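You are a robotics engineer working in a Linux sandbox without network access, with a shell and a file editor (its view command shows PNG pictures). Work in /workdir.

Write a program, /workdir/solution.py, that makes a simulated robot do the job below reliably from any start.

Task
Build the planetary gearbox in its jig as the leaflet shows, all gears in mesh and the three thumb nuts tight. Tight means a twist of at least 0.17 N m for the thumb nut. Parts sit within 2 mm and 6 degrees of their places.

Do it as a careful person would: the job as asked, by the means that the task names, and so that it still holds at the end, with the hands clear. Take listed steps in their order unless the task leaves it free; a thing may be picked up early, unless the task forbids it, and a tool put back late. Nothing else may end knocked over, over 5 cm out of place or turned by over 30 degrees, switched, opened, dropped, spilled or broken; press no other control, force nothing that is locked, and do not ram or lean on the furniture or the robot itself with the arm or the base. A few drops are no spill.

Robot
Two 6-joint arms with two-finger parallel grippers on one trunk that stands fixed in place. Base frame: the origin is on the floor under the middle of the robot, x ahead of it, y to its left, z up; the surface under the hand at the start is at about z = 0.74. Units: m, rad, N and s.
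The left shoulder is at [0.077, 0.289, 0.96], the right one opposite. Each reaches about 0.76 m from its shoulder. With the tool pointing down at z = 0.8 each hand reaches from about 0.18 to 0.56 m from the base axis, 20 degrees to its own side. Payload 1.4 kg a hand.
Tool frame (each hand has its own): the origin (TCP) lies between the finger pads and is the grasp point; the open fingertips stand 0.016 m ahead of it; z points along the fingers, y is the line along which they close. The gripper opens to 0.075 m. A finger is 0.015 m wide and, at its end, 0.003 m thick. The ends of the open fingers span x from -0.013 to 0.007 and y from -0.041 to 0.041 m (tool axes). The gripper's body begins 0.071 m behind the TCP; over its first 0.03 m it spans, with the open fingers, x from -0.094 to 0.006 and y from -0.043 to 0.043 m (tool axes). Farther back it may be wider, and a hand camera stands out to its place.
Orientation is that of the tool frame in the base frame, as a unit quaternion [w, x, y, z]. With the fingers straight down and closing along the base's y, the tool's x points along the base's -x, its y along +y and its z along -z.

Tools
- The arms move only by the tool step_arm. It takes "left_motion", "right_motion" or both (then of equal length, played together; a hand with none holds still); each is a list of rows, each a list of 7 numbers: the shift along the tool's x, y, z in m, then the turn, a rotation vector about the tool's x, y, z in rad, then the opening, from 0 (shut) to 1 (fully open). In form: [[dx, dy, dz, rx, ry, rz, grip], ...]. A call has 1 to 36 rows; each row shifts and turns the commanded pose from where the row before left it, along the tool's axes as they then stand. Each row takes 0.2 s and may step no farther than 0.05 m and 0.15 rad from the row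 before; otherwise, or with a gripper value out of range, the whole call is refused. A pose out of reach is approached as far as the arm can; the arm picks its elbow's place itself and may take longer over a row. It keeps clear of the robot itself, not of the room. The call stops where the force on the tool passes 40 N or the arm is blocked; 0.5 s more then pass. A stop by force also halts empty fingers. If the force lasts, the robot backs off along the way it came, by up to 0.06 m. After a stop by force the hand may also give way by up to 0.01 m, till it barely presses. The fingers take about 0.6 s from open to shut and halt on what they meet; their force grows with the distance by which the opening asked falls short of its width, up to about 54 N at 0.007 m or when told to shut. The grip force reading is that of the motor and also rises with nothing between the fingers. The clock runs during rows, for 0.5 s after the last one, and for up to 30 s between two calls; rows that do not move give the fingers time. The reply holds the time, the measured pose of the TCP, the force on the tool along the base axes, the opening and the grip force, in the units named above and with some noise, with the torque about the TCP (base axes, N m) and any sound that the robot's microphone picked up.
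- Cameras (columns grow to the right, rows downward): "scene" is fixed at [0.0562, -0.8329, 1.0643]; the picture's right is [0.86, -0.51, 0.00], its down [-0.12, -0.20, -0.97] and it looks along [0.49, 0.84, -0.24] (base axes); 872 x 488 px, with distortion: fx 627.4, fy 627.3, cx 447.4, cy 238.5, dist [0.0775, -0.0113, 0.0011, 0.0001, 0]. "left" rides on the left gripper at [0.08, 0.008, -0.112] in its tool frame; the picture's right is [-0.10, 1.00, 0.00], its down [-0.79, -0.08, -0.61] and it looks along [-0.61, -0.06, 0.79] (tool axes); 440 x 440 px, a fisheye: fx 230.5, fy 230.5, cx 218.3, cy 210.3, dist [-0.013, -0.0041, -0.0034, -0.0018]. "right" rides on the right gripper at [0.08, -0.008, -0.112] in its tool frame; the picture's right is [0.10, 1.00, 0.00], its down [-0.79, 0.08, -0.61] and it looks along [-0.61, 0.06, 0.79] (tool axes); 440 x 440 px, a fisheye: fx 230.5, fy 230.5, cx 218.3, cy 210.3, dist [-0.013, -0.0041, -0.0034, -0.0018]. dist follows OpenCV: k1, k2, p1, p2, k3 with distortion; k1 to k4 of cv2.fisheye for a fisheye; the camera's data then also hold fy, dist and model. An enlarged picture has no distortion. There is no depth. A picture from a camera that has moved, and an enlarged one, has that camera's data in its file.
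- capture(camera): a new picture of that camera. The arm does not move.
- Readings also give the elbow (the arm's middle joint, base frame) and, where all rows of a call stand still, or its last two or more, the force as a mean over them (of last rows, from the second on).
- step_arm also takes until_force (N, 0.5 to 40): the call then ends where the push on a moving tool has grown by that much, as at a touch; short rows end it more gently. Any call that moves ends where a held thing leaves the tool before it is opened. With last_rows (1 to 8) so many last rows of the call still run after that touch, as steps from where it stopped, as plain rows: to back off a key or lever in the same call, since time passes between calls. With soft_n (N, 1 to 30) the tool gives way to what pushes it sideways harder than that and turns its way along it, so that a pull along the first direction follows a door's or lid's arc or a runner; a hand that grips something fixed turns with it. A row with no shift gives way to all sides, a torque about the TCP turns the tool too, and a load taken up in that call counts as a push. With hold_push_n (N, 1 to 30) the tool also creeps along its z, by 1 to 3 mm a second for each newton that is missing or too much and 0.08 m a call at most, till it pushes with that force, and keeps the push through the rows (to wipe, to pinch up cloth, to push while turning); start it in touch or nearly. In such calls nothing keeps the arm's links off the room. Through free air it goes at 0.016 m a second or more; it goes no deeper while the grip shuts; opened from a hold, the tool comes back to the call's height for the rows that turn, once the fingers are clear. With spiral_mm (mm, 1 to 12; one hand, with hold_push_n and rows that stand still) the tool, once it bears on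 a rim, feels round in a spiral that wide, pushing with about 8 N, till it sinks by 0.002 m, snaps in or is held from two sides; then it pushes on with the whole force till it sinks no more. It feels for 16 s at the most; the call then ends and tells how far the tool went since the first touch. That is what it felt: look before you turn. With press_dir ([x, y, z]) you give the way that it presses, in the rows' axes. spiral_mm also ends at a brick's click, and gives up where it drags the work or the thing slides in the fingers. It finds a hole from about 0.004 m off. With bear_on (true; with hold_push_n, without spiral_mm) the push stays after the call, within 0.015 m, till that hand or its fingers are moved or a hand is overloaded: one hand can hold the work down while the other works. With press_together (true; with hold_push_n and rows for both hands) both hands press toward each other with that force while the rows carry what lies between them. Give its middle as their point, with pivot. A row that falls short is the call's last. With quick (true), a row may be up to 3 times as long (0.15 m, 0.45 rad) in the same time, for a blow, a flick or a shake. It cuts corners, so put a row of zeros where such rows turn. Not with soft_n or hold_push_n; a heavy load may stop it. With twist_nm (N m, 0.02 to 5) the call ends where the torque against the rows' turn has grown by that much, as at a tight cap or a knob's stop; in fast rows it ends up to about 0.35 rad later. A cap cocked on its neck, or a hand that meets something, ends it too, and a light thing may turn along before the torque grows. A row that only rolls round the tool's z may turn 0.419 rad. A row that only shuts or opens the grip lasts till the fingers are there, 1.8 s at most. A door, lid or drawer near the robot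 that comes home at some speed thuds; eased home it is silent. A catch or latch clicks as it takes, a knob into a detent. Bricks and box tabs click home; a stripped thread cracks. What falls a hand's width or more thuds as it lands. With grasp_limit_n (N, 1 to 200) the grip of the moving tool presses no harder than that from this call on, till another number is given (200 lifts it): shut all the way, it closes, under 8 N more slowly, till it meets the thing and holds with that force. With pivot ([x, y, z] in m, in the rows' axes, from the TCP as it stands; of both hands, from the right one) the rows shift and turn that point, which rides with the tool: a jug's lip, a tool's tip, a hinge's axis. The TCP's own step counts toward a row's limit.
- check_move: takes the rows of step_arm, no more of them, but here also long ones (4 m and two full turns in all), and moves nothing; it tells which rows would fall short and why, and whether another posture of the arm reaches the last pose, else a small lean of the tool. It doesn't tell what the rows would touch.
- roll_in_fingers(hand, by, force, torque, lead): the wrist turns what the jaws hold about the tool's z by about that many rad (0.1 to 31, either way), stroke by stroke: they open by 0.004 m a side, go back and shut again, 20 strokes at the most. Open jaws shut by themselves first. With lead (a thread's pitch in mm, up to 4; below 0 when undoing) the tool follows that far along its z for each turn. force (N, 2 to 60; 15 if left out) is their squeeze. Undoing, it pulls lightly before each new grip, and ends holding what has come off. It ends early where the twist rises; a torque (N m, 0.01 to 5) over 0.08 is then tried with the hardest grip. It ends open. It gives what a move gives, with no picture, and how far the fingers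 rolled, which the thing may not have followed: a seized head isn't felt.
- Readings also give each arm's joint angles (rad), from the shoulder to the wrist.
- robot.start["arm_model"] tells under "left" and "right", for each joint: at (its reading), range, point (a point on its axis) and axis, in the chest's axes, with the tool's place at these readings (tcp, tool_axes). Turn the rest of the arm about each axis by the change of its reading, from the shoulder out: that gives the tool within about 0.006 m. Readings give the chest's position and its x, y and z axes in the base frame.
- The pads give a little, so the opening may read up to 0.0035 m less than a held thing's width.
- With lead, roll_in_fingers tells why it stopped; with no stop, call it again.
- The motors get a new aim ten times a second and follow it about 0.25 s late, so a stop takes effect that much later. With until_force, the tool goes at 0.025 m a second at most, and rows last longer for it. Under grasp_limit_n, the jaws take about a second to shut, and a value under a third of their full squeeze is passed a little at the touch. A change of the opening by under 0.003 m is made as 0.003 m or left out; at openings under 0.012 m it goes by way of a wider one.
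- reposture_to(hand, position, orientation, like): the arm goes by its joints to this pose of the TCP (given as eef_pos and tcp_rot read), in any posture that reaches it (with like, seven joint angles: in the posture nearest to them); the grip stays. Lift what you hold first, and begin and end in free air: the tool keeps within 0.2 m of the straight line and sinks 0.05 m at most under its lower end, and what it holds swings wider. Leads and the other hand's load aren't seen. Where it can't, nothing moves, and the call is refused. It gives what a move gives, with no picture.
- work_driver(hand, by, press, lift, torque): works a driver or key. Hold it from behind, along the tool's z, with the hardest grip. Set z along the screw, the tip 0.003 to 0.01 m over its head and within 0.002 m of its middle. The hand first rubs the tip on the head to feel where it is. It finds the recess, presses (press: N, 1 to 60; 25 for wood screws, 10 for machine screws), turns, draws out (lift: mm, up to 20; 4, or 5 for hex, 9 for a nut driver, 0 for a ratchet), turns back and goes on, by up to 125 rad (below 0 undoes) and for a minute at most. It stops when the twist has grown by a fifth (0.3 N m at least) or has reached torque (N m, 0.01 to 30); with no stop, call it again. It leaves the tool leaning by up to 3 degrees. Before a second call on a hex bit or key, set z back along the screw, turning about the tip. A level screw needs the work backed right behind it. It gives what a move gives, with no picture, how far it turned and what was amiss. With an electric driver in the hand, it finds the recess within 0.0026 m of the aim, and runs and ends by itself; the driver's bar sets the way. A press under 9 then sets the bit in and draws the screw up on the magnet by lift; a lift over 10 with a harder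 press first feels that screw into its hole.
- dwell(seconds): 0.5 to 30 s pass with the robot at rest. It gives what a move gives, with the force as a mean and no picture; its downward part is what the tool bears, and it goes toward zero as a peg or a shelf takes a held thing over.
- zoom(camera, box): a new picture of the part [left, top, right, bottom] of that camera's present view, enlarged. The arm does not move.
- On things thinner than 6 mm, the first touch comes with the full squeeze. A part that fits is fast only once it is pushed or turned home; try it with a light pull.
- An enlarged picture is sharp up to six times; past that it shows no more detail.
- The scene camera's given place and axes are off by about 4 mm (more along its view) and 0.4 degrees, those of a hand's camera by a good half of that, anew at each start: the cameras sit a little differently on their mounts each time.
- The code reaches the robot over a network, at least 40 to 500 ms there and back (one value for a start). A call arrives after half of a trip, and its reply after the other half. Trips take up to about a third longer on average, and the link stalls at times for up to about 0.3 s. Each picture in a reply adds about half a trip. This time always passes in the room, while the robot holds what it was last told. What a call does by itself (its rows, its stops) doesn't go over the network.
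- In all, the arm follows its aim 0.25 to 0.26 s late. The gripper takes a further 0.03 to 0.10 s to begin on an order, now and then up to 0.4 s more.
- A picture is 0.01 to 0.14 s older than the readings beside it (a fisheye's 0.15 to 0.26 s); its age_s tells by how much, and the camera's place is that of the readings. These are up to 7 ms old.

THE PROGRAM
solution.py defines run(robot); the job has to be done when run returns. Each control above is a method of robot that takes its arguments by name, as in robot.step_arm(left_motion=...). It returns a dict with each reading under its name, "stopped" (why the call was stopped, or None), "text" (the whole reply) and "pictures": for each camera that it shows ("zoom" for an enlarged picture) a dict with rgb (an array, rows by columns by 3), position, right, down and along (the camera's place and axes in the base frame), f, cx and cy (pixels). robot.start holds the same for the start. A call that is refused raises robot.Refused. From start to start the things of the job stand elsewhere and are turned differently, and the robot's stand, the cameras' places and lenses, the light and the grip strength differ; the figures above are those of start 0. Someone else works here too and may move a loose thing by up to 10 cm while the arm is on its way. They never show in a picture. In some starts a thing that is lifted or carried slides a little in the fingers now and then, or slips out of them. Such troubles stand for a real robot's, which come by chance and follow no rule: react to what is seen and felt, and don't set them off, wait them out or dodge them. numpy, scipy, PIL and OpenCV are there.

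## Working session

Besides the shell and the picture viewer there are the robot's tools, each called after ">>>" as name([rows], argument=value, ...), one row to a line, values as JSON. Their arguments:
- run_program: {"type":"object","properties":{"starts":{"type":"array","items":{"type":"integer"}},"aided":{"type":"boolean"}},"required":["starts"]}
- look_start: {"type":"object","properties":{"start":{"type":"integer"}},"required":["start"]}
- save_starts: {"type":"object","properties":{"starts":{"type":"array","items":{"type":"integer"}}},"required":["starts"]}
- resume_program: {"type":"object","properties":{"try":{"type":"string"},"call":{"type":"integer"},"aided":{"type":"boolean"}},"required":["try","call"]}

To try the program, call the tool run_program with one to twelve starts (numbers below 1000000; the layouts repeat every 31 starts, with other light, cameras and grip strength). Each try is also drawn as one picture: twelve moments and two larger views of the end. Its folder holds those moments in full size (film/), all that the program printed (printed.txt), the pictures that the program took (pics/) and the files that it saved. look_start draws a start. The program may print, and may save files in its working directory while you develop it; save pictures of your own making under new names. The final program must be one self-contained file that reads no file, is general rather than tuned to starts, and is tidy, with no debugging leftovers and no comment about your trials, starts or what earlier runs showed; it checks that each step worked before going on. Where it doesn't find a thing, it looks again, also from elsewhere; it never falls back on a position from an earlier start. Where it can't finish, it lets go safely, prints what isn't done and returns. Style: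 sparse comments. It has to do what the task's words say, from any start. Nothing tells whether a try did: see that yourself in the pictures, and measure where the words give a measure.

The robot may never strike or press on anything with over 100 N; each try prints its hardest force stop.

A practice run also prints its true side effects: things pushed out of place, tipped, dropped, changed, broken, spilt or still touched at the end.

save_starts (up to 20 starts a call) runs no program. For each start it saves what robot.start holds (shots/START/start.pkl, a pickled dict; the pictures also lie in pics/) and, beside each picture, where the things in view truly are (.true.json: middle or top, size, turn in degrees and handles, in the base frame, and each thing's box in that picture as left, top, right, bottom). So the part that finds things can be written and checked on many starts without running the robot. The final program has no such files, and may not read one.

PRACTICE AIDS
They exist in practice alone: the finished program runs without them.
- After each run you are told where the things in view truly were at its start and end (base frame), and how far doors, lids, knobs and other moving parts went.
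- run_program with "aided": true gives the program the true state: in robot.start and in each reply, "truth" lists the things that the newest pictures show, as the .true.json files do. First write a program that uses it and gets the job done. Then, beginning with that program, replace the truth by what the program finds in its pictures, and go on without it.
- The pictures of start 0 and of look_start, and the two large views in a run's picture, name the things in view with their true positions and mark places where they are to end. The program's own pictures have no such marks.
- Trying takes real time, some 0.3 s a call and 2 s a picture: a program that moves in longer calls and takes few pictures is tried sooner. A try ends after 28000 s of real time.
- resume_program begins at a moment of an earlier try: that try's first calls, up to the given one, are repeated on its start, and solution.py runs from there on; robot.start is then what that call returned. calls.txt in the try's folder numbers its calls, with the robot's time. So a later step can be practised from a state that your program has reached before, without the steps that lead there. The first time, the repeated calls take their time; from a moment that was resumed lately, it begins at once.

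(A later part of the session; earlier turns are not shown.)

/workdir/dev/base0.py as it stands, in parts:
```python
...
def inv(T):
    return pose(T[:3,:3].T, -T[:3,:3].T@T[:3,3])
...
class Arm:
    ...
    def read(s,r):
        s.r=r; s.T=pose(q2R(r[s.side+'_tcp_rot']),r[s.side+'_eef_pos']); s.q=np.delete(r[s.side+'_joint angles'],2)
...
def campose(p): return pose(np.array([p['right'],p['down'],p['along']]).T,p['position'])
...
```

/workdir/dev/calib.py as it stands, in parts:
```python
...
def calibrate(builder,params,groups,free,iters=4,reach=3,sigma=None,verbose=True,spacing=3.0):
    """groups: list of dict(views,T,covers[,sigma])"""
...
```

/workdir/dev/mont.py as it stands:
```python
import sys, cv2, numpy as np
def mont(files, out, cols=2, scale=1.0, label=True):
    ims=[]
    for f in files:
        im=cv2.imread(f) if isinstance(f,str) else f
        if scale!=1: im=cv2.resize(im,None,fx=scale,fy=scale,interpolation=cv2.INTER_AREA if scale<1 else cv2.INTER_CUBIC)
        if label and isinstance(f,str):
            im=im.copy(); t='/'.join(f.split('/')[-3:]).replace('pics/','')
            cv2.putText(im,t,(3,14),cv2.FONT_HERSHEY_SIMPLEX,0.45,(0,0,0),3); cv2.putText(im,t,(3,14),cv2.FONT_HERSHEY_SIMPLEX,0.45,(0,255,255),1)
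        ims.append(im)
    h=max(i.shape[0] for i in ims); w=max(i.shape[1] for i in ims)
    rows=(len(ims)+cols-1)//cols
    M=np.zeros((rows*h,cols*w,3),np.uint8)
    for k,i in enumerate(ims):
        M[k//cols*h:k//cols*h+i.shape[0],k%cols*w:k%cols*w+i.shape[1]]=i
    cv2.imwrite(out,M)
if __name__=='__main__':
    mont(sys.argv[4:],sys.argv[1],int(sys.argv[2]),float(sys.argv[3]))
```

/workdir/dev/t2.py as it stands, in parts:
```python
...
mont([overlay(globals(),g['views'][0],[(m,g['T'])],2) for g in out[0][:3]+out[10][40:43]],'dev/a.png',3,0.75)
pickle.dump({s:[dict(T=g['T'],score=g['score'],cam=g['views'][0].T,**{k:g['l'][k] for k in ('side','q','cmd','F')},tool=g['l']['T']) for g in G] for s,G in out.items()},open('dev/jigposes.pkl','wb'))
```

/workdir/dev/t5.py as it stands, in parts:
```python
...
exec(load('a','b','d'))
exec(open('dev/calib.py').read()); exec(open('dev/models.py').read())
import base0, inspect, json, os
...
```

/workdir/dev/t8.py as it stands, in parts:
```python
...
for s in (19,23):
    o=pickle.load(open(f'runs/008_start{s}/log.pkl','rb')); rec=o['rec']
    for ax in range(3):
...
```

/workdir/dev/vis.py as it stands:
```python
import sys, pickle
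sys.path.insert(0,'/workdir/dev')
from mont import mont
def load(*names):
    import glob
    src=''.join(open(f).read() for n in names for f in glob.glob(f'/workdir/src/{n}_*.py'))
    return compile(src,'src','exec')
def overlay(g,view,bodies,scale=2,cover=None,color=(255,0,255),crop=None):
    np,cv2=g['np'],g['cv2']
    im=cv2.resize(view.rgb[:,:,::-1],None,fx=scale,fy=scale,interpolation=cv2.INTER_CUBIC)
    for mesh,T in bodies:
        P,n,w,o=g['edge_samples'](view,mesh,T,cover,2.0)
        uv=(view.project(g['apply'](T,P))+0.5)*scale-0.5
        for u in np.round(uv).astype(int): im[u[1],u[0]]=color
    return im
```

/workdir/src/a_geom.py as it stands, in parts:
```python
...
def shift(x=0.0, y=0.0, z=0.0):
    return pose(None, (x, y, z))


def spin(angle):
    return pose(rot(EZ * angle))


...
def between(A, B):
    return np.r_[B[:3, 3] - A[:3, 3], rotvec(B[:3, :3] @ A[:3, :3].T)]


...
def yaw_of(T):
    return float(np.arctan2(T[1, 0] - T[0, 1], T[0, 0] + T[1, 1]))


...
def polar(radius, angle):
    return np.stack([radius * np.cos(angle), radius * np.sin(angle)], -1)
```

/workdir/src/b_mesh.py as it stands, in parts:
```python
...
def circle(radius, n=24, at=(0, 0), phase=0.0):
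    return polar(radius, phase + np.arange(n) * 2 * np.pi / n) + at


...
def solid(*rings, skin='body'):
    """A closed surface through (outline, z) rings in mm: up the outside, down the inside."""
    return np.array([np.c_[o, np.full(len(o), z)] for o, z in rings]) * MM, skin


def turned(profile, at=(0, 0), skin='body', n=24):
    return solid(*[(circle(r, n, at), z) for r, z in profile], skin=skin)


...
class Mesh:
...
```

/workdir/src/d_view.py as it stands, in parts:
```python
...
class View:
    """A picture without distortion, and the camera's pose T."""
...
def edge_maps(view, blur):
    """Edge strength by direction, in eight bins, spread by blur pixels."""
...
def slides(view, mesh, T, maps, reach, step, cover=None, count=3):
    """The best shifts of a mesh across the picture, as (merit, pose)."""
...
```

View /workdir/dev/a.png

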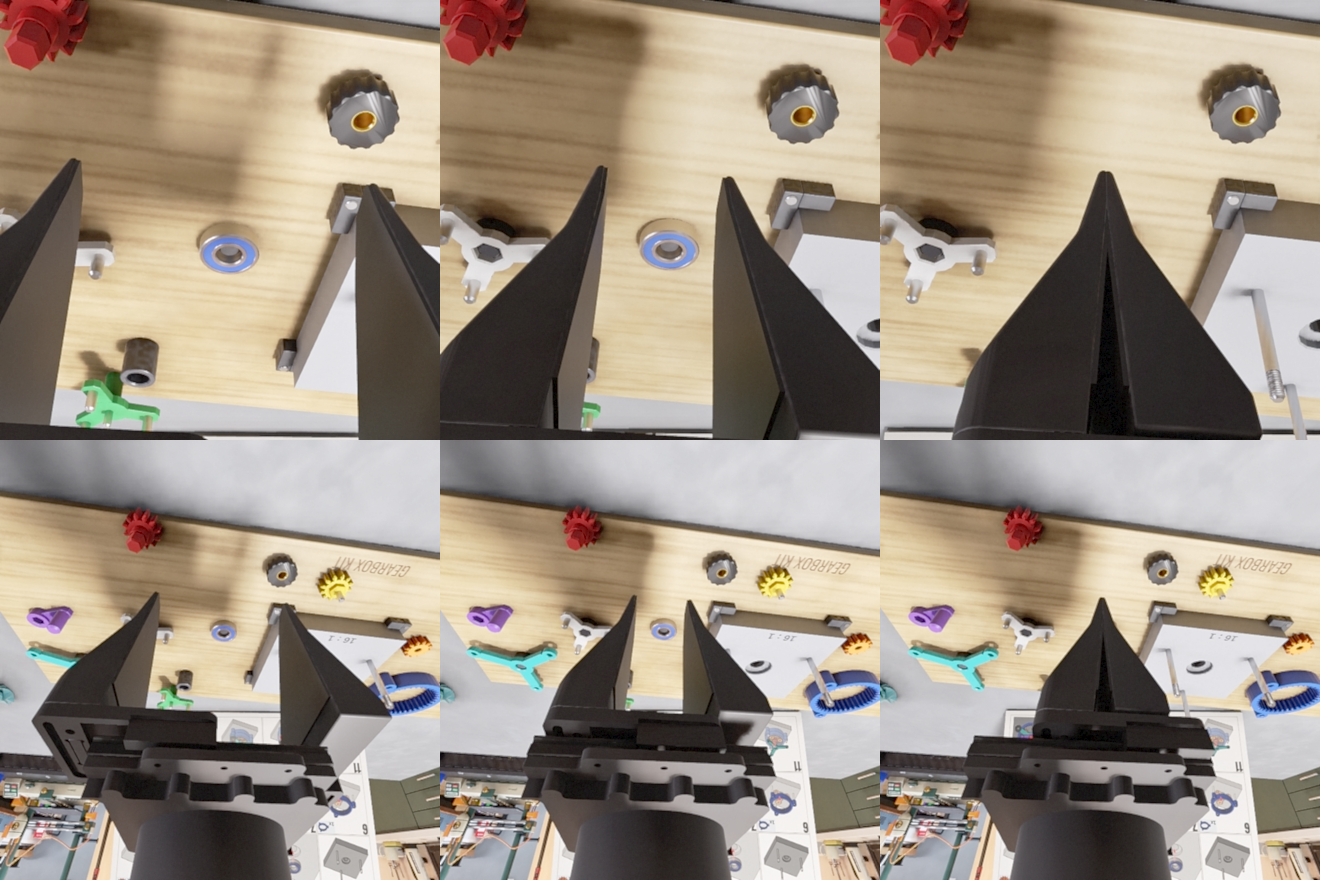

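View /workdir/dev/b.png

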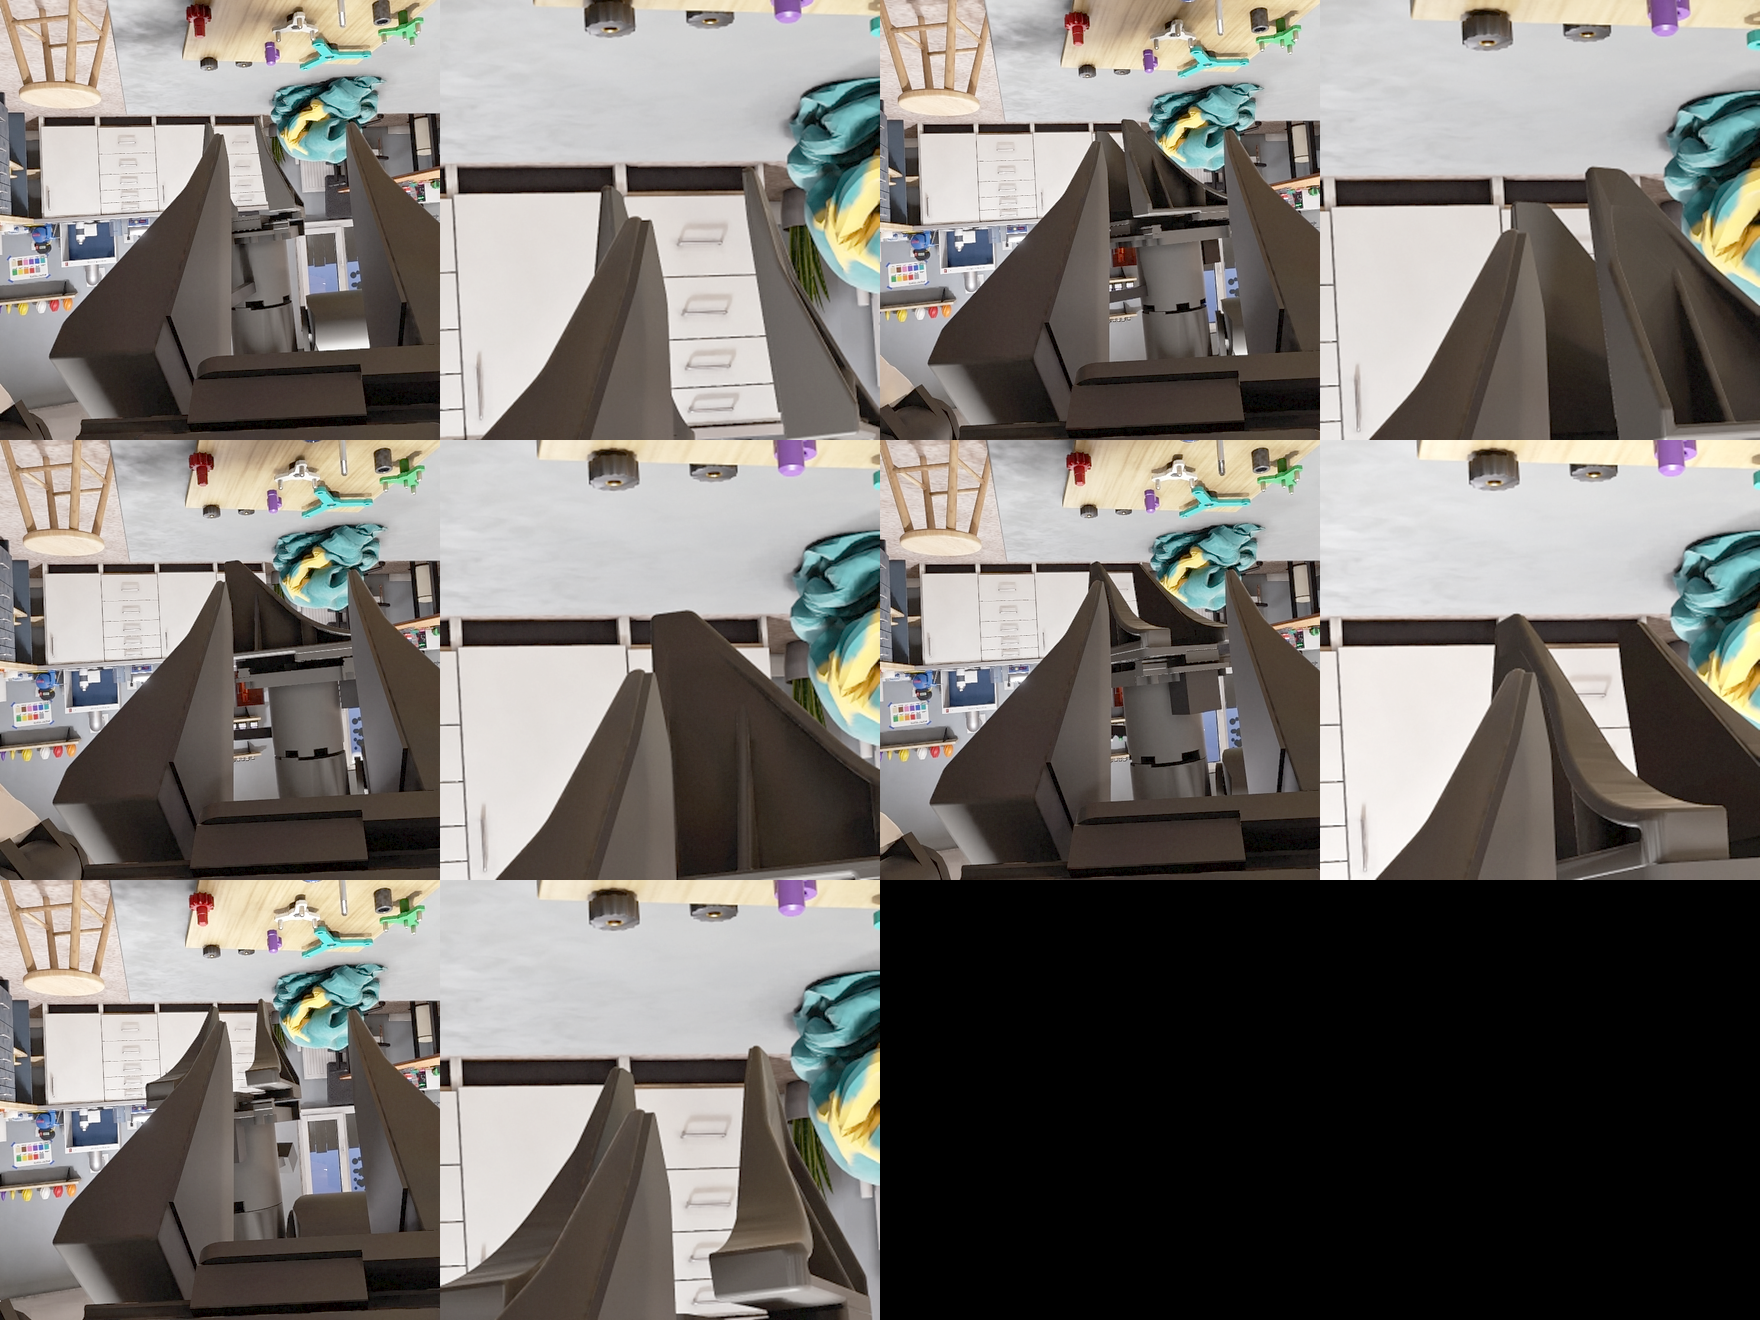

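```bash
cd /workdir; cat dev/calib.py; cat > dev/t10.py <<'EOF'
import sys; sys.path.insert(0,'dev')
from base0 import *
from mont import mont
import cv2
o=pickle.load(open(f'runs/008_start23/log.pkl','rb')); L=o['log']
g=lambda x:(255*(x/255.)**0.5).astype(np.uint8)
O=[l for l in L if l['tag']=='other']
ims=[g(O[k]['pic']['rgb'][:,:,::-1]) for k in (4,5,0,1)]
mont(ims,'dev/b.png',2,1.7)
for k in (0,1,4,5): print(O[k]['pic']['f'],O[k]['pic']['cx'],O[k]['pic']['cy'],(inv(o['poses'][k])@campose(O[k]['pic'])).round(3))
EOF
python dev/t10.py
```

```text
# joint fit of model dimensions and poses (development only)
def calibrate(builder,params,groups,free,iters=4,reach=3,sigma=None,verbose=True,spacing=3.0):
    """groups: list of dict(views,T,covers[,sigma])"""
    params=dict(params)
    for it in range(iters):
        m=builder(**params)
        D=[]
        for k in free:
            p2=dict(params); p2[k]+=0.01; D.append((builder(**p2).points-m.points)/0.01)
        D=np.array(D); nf=len(free)
        H=np.eye(nf)*0.5; g=np.zeros(nf); sc=[]
        A,B=m.points[m.edges[:,0]],m.points[m.edges[:,1]]; AB=B-A; L2=(AB*AB).sum(1)
        for G in groups:
            covers=G.get('covers') or [None]*len(G['views'])
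            sg=np.array(G.get('sigma',sigma if sigma is not None else [0.01]*3+[0.1]*3))
            f=fit(G['views'],m,G['T'],sg,(reach+1,reach),covers); G['T']=T=f.T; G['fit']=f; sc.append(f.score)
            Hh=np.zeros((6+nf,6+nf)); gg=np.zeros(6+nf); Hh[:6,:6]=np.diag(1/sg**2)
            for v,c in zip(G['views'],covers):
                P,n,w,o=edge_samples(v,m,T,c,spacing)
                if len(P)<10: continue
                t=(((P@AB.T)-(A*AB).sum(1))/L2).clip(0,1)
                d2=(P*P).sum(1)[:,None]-2*P@A.T+(A*A).sum(1)-2*t*((P@AB.T)-(A*AB).sum(1))+t*t*L2
                e=d2.argmin(1); t=t[np.arange(len(P)),e]
                dP=D[:,m.edges[e,0]]*(1-t)[:,None]+D[:,m.edges[e,1]]*t[:,None]
                uv=v.project(apply(T,P)); off,mer=edge_hits(edge_strength(v,uv,n,reach+1))
                lk=mer*np.exp(-0.5*(off/(reach*0.45))**2); sh=lk/(lk.sum(1,keepdims=True)+0.15)*w[:,None]
                arm=P@T[:3,:3].T; X=apply(inv(v.T),arm+T[:3,3])
                gr=(np.c_[n,-(n*X[:,:2]).sum(1)/X[:,2]]*(v.f/X[:,2:]))@v.T[:3,:3].T
                J=np.c_[gr,np.cross(arm,gr),np.einsum('kij,ij->ik',dP@T[:3,:3].T,gr)]
                Hh+=(J.T*sh.sum(1))@J; gg+=J.T@(sh*off).sum(1)
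            K=np.linalg.solve(Hh[:6,:6],np.c_[Hh[:6,6:],gg[:6]])
            H+=Hh[6:,6:]-Hh[6:,:6]@K[:,:-1]; g+=gg[6:]-Hh[6:,:6]@K[:,-1]
        d=np.linalg.solve(H,g)
        for k,x in zip(free,d): params[k]+=x
        if verbose and it==iters-1: print('score %.3f'%np.mean(sc),' '.join('%s=%.2f(%.2f)'%(k,params[k],s) for k,s in zip(free,np.sqrt(np.diag(np.linalg.inv(H))))))
    return params
472.6 280.7 197.3 [[-0.056 -0.013 -0.998  0.376]
 [ 0.996 -0.072 -0.055  0.057]
 [-0.071 -0.997  0.017 -0.075]
 [ 0.     0.     0.     1.   ]]
1360.5 374.7 393.5 [[-0.056 -0.013 -0.998  0.376]
 [ 0.996 -0.072 -0.055  0.057]
 [-0.071 -0.997  0.017 -0.075]
 [ 0.     0.     0.     1.   ]]
473.5 278.0 197.4 [[-0.995  0.066  0.075 -0.064]
 [-0.076 -0.015 -0.997  0.375]
 [-0.065 -0.998  0.02  -0.075]
 [ 0.     0.     0.     1.   ]]
1360.5 368.4 393.1 [[-0.995  0.066  0.075 -0.064]
 [-0.076 -0.015 -0.997  0.375]
 [-0.065 -0.998  0.02  -0.075]
 [ 0.     0.     0.     1.   ]]
```

View /workdir/dev/b.png

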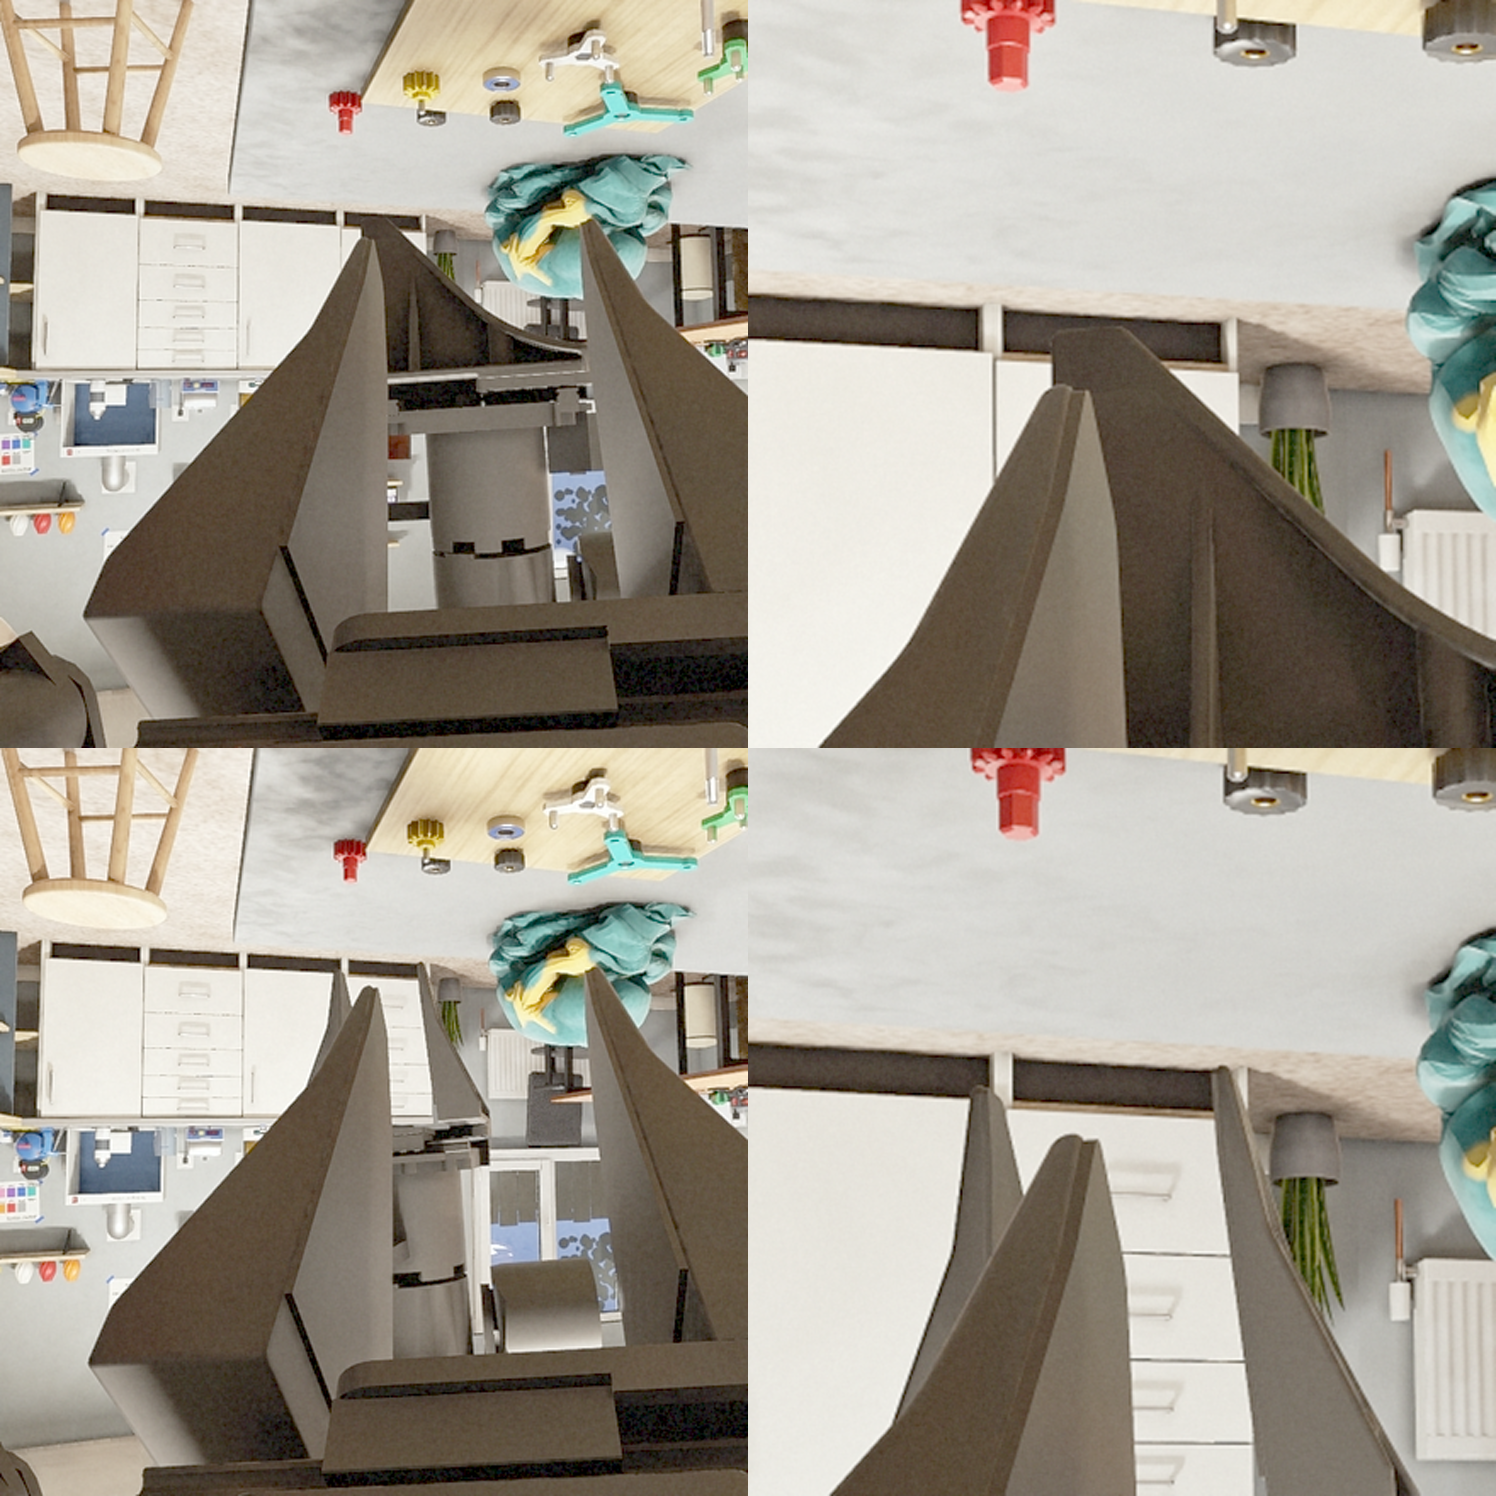

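```bash
cd /workdir; cat > dev/t11.py <<'EOF'
from vis import *
exec(load('a','b','d'))
exec(open('dev/calib.py').read())
import base0
ZS=[16,6,-8,-27,-40,-54]
P0=dict(xf=6.5,fs=0,b0=-3.8,b1=-12.7,b2=-25.5,b3=-44,b4=-60,b5=-90,o0=2.6,o1=4.5,o2=7.2,o5=29,i=0.04,zk=-8,z5=-54,t1=3.5,t2=5,t3=8,t5=20)
def finger(**p):
    zs=[16,6,p['zk'],-27,-40,p['z5']]
    o=lambda z: np.interp(-z,[-16,-6,-p['zk'],-p['z5']],[p['o0'],p['o1'],p['o2'],p['o5']])
    t=[p['o0'],p['t1'],p['t2'],p['t3'],(p['t3']+p['t5'])/2,p['t5']]
    R=[]
    for k,z in enumerate(zs):
        xf=p['xf']+p['fs']*0.01*(16-z); yi=p['i']*(16-z); xb=p['b%d'%k]
        R.append((np.array([(xb,yi),(xf,yi),(xf,o(z)),(xb,t[k])]),z))
    R=R[::-1]
    return Mesh([solid((R[0][0]*0+R[0][0].mean(0),R[0][1]),*R,(R[-1][0]*0+R[-1][0].mean(0),16))])
MY=np.diag([1,-1,1,1.]); MX=np.diag([-1,1,1,1.])
def mk(p,C,w,sg):
    if sg>0: return View(p['rgb'],p['f'],p['cx'],p['cy'],shift(0,-w/2,0)@C)
    return View(p['rgb'][:,::-1].copy(),p['f'],439-p['cx'],p['cy'],shift(0,-w/2,0)@MY@C@MX)
groups=[]
for s in (19,23):
    o=pickle.load(open(f'runs/008_start{s}/log.pkl','rb')); L=o['log']
    for side in ('left','right'):
        for sg in (1,-1):
            V=[mk(l['pic'],inv(l['T'])@base0.campose(l['pic']),l['w'],sg) for l in L if l['side']==side and l['tag'] in('fingers','wide') and l['w']>0.02]
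            groups.append(dict(views=V,T=np.eye(4),sigma=[0.004]*3+[0.004]*3,tag=(s,side,sg)))
m=finger(**P0)
for G in groups:
    best=None
    for v in G['views'][2:3]:
        c=slides(v,m,G['T'],edge_maps(v,2),40,2)
        f=max((fit(G['views'],m,T,np.array(G['sigma']),(12,8,5)) for _,T in c),key=lambda f:f.score)
    G['T']=f.T; print(G['tag'],f.score,between(np.eye(4),f.T).round(4))
P=calibrate(finger,P0,groups,['b0','b1','b2','b3','o0','o1','o2','o5','i','zk','z5','fs'],iters=8,reach=5)
P=calibrate(finger,P,groups,['b0','b1','b2','b3','o0','o1','o2','o5','i','zk','z5','fs'],iters=5,reach=3)
print(P)
for G in groups: print(G['tag'],round(G['fit'].score,2),(between(np.eye(4),G['T'])*1e3).round(2))
m=finger(**P)
mont([overlay(globals(),groups[k]['views'][j],[(m,groups[k]['T'])],1) for k in (0,3,5) for j in (0,2,3,4)],'dev/a.png',4)
EOF
OMP_NUM_THREADS=1 python dev/t11.py
```

```text
(19, 'left', 1) 0.3208337129097297 [-0.0001  0.0008 -0.0017  0.0055 -0.0001  0.0061]
(19, 'left', -1) 0.3048963801893548 [ 0.0002 -0.0013 -0.0017  0.0045 -0.0002  0.0018]
(19, 'right', 1) 0.34011347804610703 [ 0.0002 -0.0005 -0.0036  0.0033  0.0005  0.0035]
(19, 'right', -1) 0.29294320461806234 [-0.0047 -0.0002  0.0031  0.0046 -0.0001  0.0047]
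(23, 'left', 1) 0.365444848457793 [ 0.0003  0.0004 -0.0003  0.0072 -0.002   0.004 ]
(23, 'left', -1) 0.32742347952709805 [ 0.     -0.0009 -0.0014  0.0057 -0.0001  0.0038]
(23, 'right', 1) 0.34177963300563036 [-0.0011  0.0001 -0.0018  0.006  -0.0015  0.0021]
(23, 'right', -1) 0.312413162511614 [-0.0016 -0.001  -0.0031  0.0043  0.0007  0.0063]
score 0.520 b0=-2.08(0.19) b1=-15.27(0.13) b2=-29.03(0.17) b3=-43.70(0.18) o0=3.09(0.04) o1=4.69(0.03) o2=7.16(0.06) o5=26.39(0.09) i=0.03(0.00) zk=-9.50(0.16) z5=-59.54(0.10) fs=0.37(0.17)
score 0.540 b0=-2.03(0.19) b1=-15.57(0.13) b2=-29.79(0.18) b3=-44.72(0.21) o0=3.14(0.04) o1=4.69(0.03) o2=7.13(0.06) o5=26.29(0.10) i=0.03(0.00) zk=-9.66(0.16) z5=-59.26(0.10) fs=-0.58(0.18)
{'xf': 6.5, 'fs': np.float64(-0.584429427011284), 'b0': np.float64(-2.0274022674535885), 'b1': np.float64(-15.56611110443645), 'b2': np.float64(-29.78901888529305), 'b3': np.float64(-44.71864408065628), 'b4': -60, 'b5': -90, 'o0': np.float64(3.1402967318863424), 'o1': np.float64(4.687961171885336), 'o2': np.float64(7.127958174885048), 'o5': np.float64(26.287397483860687), 'i': np.float64(0.029352754313838308), 'zk': np.float64(-9.664627032605427), 'z5': np.float64(-59.2606727765453), 't1': 3.5, 't2': 5, 't3': 8, 't5': 20}
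(19, 'left', 1) 0.55 [-0.24  1.04 -1.17 20.09 -5.93  6.94]
(19, 'left', -1) 0.58 [ 0.53 -1.21 -1.9  32.63  1.87 -2.55]
(19, 'right', 1) 0.53 [-1.39  0.46  0.3  27.97 -0.9  -0.05]
(19, 'right', -1) 0.47 [-5.76  0.17  7.29 18.41 -5.68  3.01]
(23, 'left', 1) 0.55 [ 0.72  0.38 -1.5  27.66  7.57  3.43]
(23, 'left', -1) 0.61 [ 0.34 -0.81 -1.18 28.61  5.58 -2.07]
(23, 'right', 1) 0.51 [-1.41  0.48 -1.31 26.29 -0.32 -1.85]
(23, 'right', -1) 0.53 [-1.08 -0.95 -2.47 27.01 13.05  5.67]
```

View /workdir/dev/a.png

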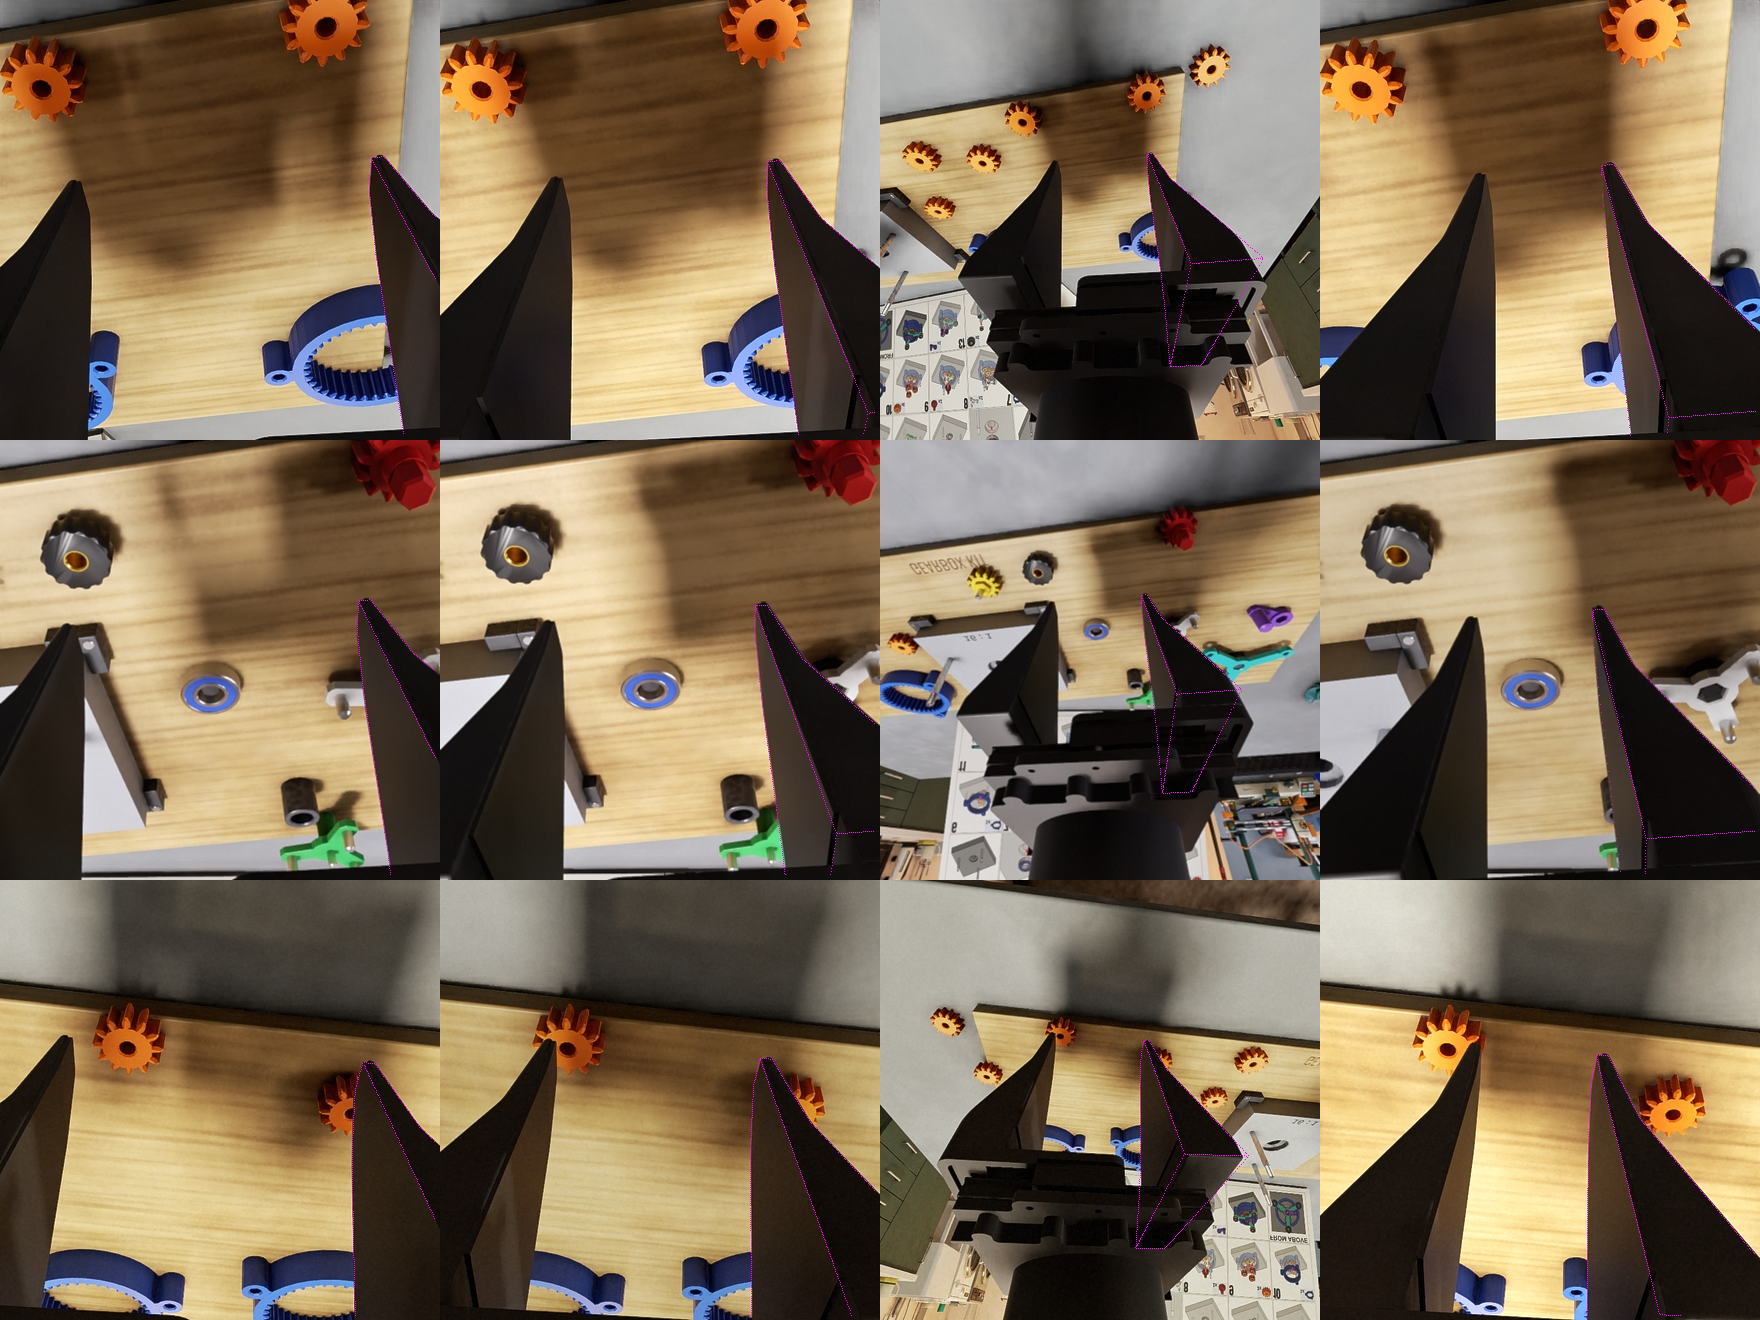

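```bash
cd /workdir; python - <<'EOF'
s=open('dev/t11.py').read()
s=s.replace("sigma=[0.004]*3+[0.004]*3","sigma=[0.004]*3+[0.0001]*3")
s=s.replace("P0=dict(xf=6.5,fs=0,b0=-3.8,b1=-12.7,b2=-25.5,b3=-44,b4=-60,b5=-90,o0=2.6,o1=4.5,o2=7.2,o5=29,i=0.04,zk=-8,z5=-54,","P0=dict(xf=6.5,fs=0,b0=-3.5,b1=-13.5,b2=-27.5,b3=-44,b4=-60,b5=-90,o0=3.1,o1=4.9,o2=7.8,o5=28,i=0.055,zk=-9.6,z5=-58,")
s=s.replace("if l['side']==side and l['tag'] in('fingers','wide')","if l['side']==side and l['tag'] in('fingers',)")
s=s.replace("G['views'][2:3]","G['views'][1:2]").replace("'z5','fs'","'b4'").replace("(0,2,3,4)","(0,1,2)")
s=s.replace("    G['T']=f.T;","    if G['tag'][2]<0: f=fit(G['views'],m,groups[groups.index(G)-1]['T']@shift(0,-2*groups[groups.index(G)-1]['T'][1,3],0),np.array(G['sigma']),(8,5))\n    G['T']=f.T;")
s=s.replace("for G in groups:\n    best=None","for gi,G in enumerate(groups):\n    best=None").replace("groups.index(G)","gi")
open('dev/t11.py','w').write(s)
EOF
OMP_NUM_THREADS=1 python dev/t11.py
```

```text
(19, 'left', 1) 0.5455414141119432 [-0.0003  0.0005 -0.0005 -0.      0.      0.    ]
(19, 'left', -1) 0.6082023148479347 [-0.0002 -0.0014 -0.0003  0.      0.      0.    ]
(19, 'right', 1) 0.587389309170389 [-0.0003 -0.0004 -0.0014  0.     -0.      0.    ]
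(19, 'right', -1) 0.2661129821254409 [ 0.0007 -0.0013 -0.0034  0.      0.      0.    ]
(23, 'left', 1) 0.5784252851275002 [ 0.0007 -0.0001 -0.0016  0.      0.      0.    ]
(23, 'left', -1) 0.6570424012440679 [-0.0001 -0.0012 -0.0003 -0.      0.      0.    ]
(23, 'right', 1) 0.534709185689038 [-0.0006 -0.0004 -0.0026  0.     -0.      0.    ]
(23, 'right', -1) 0.584971989472752 [-0.0018 -0.0014 -0.001  -0.      0.      0.    ]
score 0.605 b0=-3.29(0.19) b1=-16.32(0.12) b2=-30.22(0.16) b3=-45.57(0.14) o0=3.29(0.04) o1=5.05(0.03) o2=7.87(0.05) o5=28.28(0.04) i=0.06(0.00) zk=-9.52(0.15) b4=-60.07(1.41)
score 0.629 b0=-3.02(0.19) b1=-16.06(0.12) b2=-29.62(0.17) b3=-45.25(0.14) o0=3.40(0.04) o1=5.16(0.03) o2=7.93(0.06) o5=28.37(0.04) i=0.06(0.00) zk=-9.26(0.16) b4=-60.09(1.41)
{'xf': 6.5, 'fs': 0, 'b0': np.float64(-3.0206838276877033), 'b1': np.float64(-16.059655262373354), 'b2': np.float64(-29.624808043441075), 'b3': np.float64(-45.25406869185973), 'b4': np.float64(-60.09452995768162), 'b5': -90, 'o0': np.float64(3.3994963185456046), 'o1': np.float64(5.161065882225004), 'o2': np.float64(7.928699542145707), 'o5': np.float64(28.37129233731325), 'i': np.float64(0.05670450722892573), 'zk': np.float64(-9.264676396763514), 'z5': -58, 't1': 3.5, 't2': 5, 't3': 8, 't5': 20}
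(19, 'left', 1) 0.67 [-0.13  0.47 -1.95 -0.05  0.02  0.04]
(19, 'left', -1) 0.66 [-0.23 -1.3  -1.36  0.04 -0.02 -0.03]
(19, 'right', 1) 0.65 [-1.1  -0.07 -1.02  0.03 -0.01 -0.01]
(19, 'right', -1) 0.36 [-0.1  -1.2  -2.91  0.02  0.01  0.03]
(23, 'left', 1) 0.7 [ 0.83 -0.11 -2.77  0.01  0.    0.04]
(23, 'left', -1) 0.72 [-0.26 -1.05 -1.2  -0.03  0.02 -0.01]
(23, 'right', 1) 0.6 [-1.01 -0.14 -3.16  0.03 -0.01 -0.01]
(23, 'right', -1) 0.67 [-1.91 -1.31 -2.   -0.06  0.02  0.03]
```

```bash
cd /workdir; cat > dev/t12.py <<'EOF'
from vis import *
exec(load('a','b','d'))
import base0
ims=[]
for s in (0,2):
    L=pickle.load(open(f'runs/007_start{s}/log.pkl','rb'))['log']
    N=[l for l in L if l['side']!='scene' and l['tag']['name']=='thumb nut']
    g=lambda x:(255*(x/255.)**0.55).astype(np.uint8)
    ims+=[g(N[k]['pic']['rgb'][60:380,60:380,::-1]) for k in ((0,2,4,6) if s==0 else (0,1,4,6))]
mont(ims,'dev/a.png',4,1.3)
EOF
python dev/t12.py
```

```text
(no output)
```

View /workdir/dev/a.png

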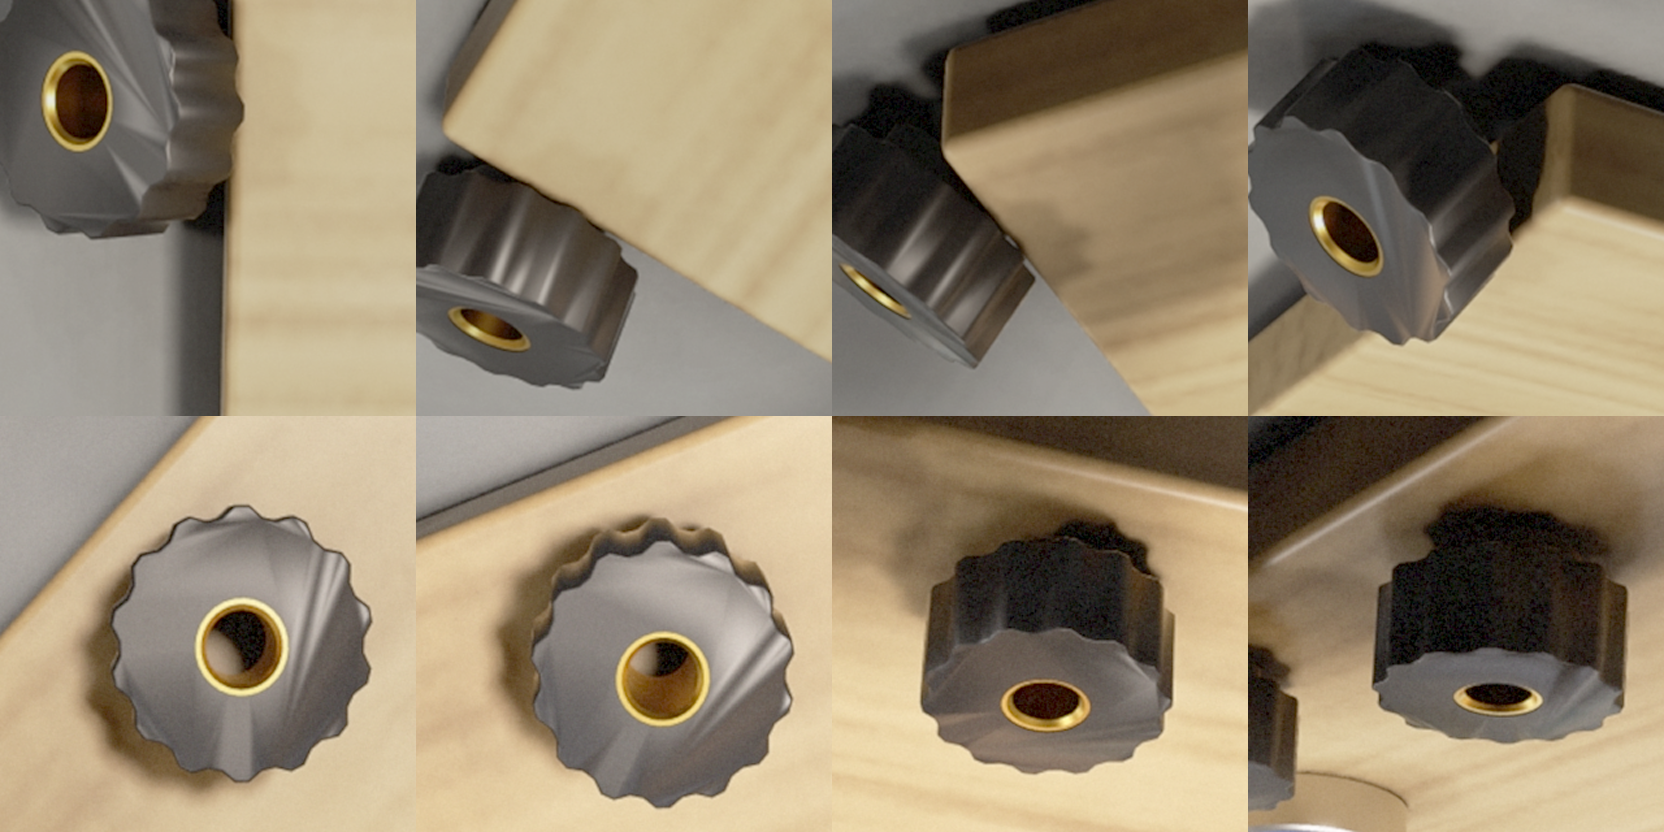

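```bash
cd /workdir; cat dev/t6.py | head -60; cat > dev/t13.py <<'EOF'
from vis import *
exec(load('a','b','d'))
exec(open('dev/calib.py').read()); exec(open('dev/models.py').read())
import base0
def nut(R=12.5,v=11.5,v2=11.8,h=14,z0=4,cr=7.5,br=4.2,r=3.1,bc=0.6):
    o=circle(1,56)*np.tile([R,v2,v,v2],14)[:,None]; i=circle(br-0.1,56)
    return Mesh([solid((i,z0),(o,z0),(o,h),(i,h)),turned([(br-0.1,0),(cr,0),(cr,z0+1),(br-0.1,z0+1)]),turned([(r+bc,-0.05),(br,-0.05),(br,h+0.05),(r+bc,h+0.05),(r,h-bc),(r,bc)],skin='brass')])
m=nut(); groups=[]
for s in (0,2):
    L=pickle.load(open(f'runs/007_start{s}/log.pkl','rb'))['log']
    for l in [l for l in L if l['side']!='scene' and l['tag']['name']=='thumb nut']:
        if s==0: continue
        p=l['pic']; v=View(p['rgb'],p['f'],p['cx'],p['cy'],l['corr']@base0.campose(p)); maps=edge_maps(v,3)
        c=[x for a in (0,8.5,17) for x in slides(v,m,shift(*l['tag']['centre'])@shift(z=-0.007)@spin(a*DEG),maps,90,3)]
        f=max((fit([v],m,T,np.array([0.004]*3+[0.02,0.02,0.2])) for _,T in c),key=lambda f:f.score)
        groups.append(dict(views=[v],T=f.T,sigma=[0.004]*3+[0.002,0.002,0.1])); print(f.score,f.T[:3,3],yaw_of(f.T)/DEG%(360/14))
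P=calibrate(nut,dict(R=12.5,v=11.5,v2=11.8,h=14,z0=4,cr=7.5,br=4.2,r=3.1,bc=0.6),groups,['v','v2','z0','cr','br','r'],iters=5,reach=5)
m=nut(**P)
mont([overlay(globals(),G['views'][0],[(m,G['T'])],1)[40:400,40:400] for G in groups],'dev/a.png',4)
# base
def base_mesh(W=124,H=24,R=52,SL=54,BR=14,BD=6,SR=3,c=0.8,r=8,sc=1):
    sq=circle(1,48,phase=0); sq=sq/np.abs(sq).max(1,keepdims=True)*W/2
    S=[solid((circle(r,48),-H),(sq,-H),(sq,0),(circle(BR+c,48),0),(circle(BR,48),-c),(circle(BR,48),-BD),(circle(r,48),-BD))]
    for k in range(3): S.append(turned([(0,0),(SR,0),(SR,SL-sc),(SR-sc,SL),(0,SL)],polar(R,k*120*DEG)))
    return Mesh(S)
J=pickle.load(open('dev/jigposes.pkl','rb')); print(type(J), list(J)[:3] if isinstance(J,dict) else J[:1])
EOF
OMP_NUM_THREADS=1 python dev/t13.py
```

```text
from t5 import *
CFG['input sun gear']=(isun,60,list(defaults(gear))+['ph'])
ims=[]
for n,o in (('input sun gear',dict(h=13,sz=21.5)),('output carrier',{}),('middle carrier',{'ph':0}),('middle carrier',{'ph':30}),('ring gear',{'ph':0}),('ring gear',{'ph':5}),('gearbox spider',{}),('hand crank',{'ph':0}),('hand crank',{'ph':30}),('output bearing',{}),('thumb nut',{})):
    p,im=do(n,o); ims+=[im[min(len(im)-1,2 if n!='output carrier' else 8)][100:780,100:780]]
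mont(ims[1:],'dev/a.png',3,1)
0.4574849709844692 [ 0.32378816 -0.20819708  0.7566999 ] 6.649577747517412
0.428936763714853 [ 0.32319002 -0.20826127  0.75577358] 6.991514854850345
0.46997223307283653 [ 0.32541359 -0.20519689  0.75481222] 6.761719194369138
0.4760984453636304 [ 0.32458414 -0.20730086  0.7526132 ] 6.701604590226877
0.4881000620351406 [ 0.32339683 -0.21023529  0.75210387] 6.049623920619295
0.518725660008396 [ 0.32442024 -0.21247097  0.75005673] 6.786155416058896
0.46617000487256666 [ 0.32319351 -0.20463963  0.75208699] 6.995898090485725
score 0.444 v=11.21(0.01) v2=11.87(0.01) z0=4.16(0.01) cr=6.93(0.03) br=4.16(0.01) r=3.48(0.01)
<class 'dict'> [0, 2, 10]
```

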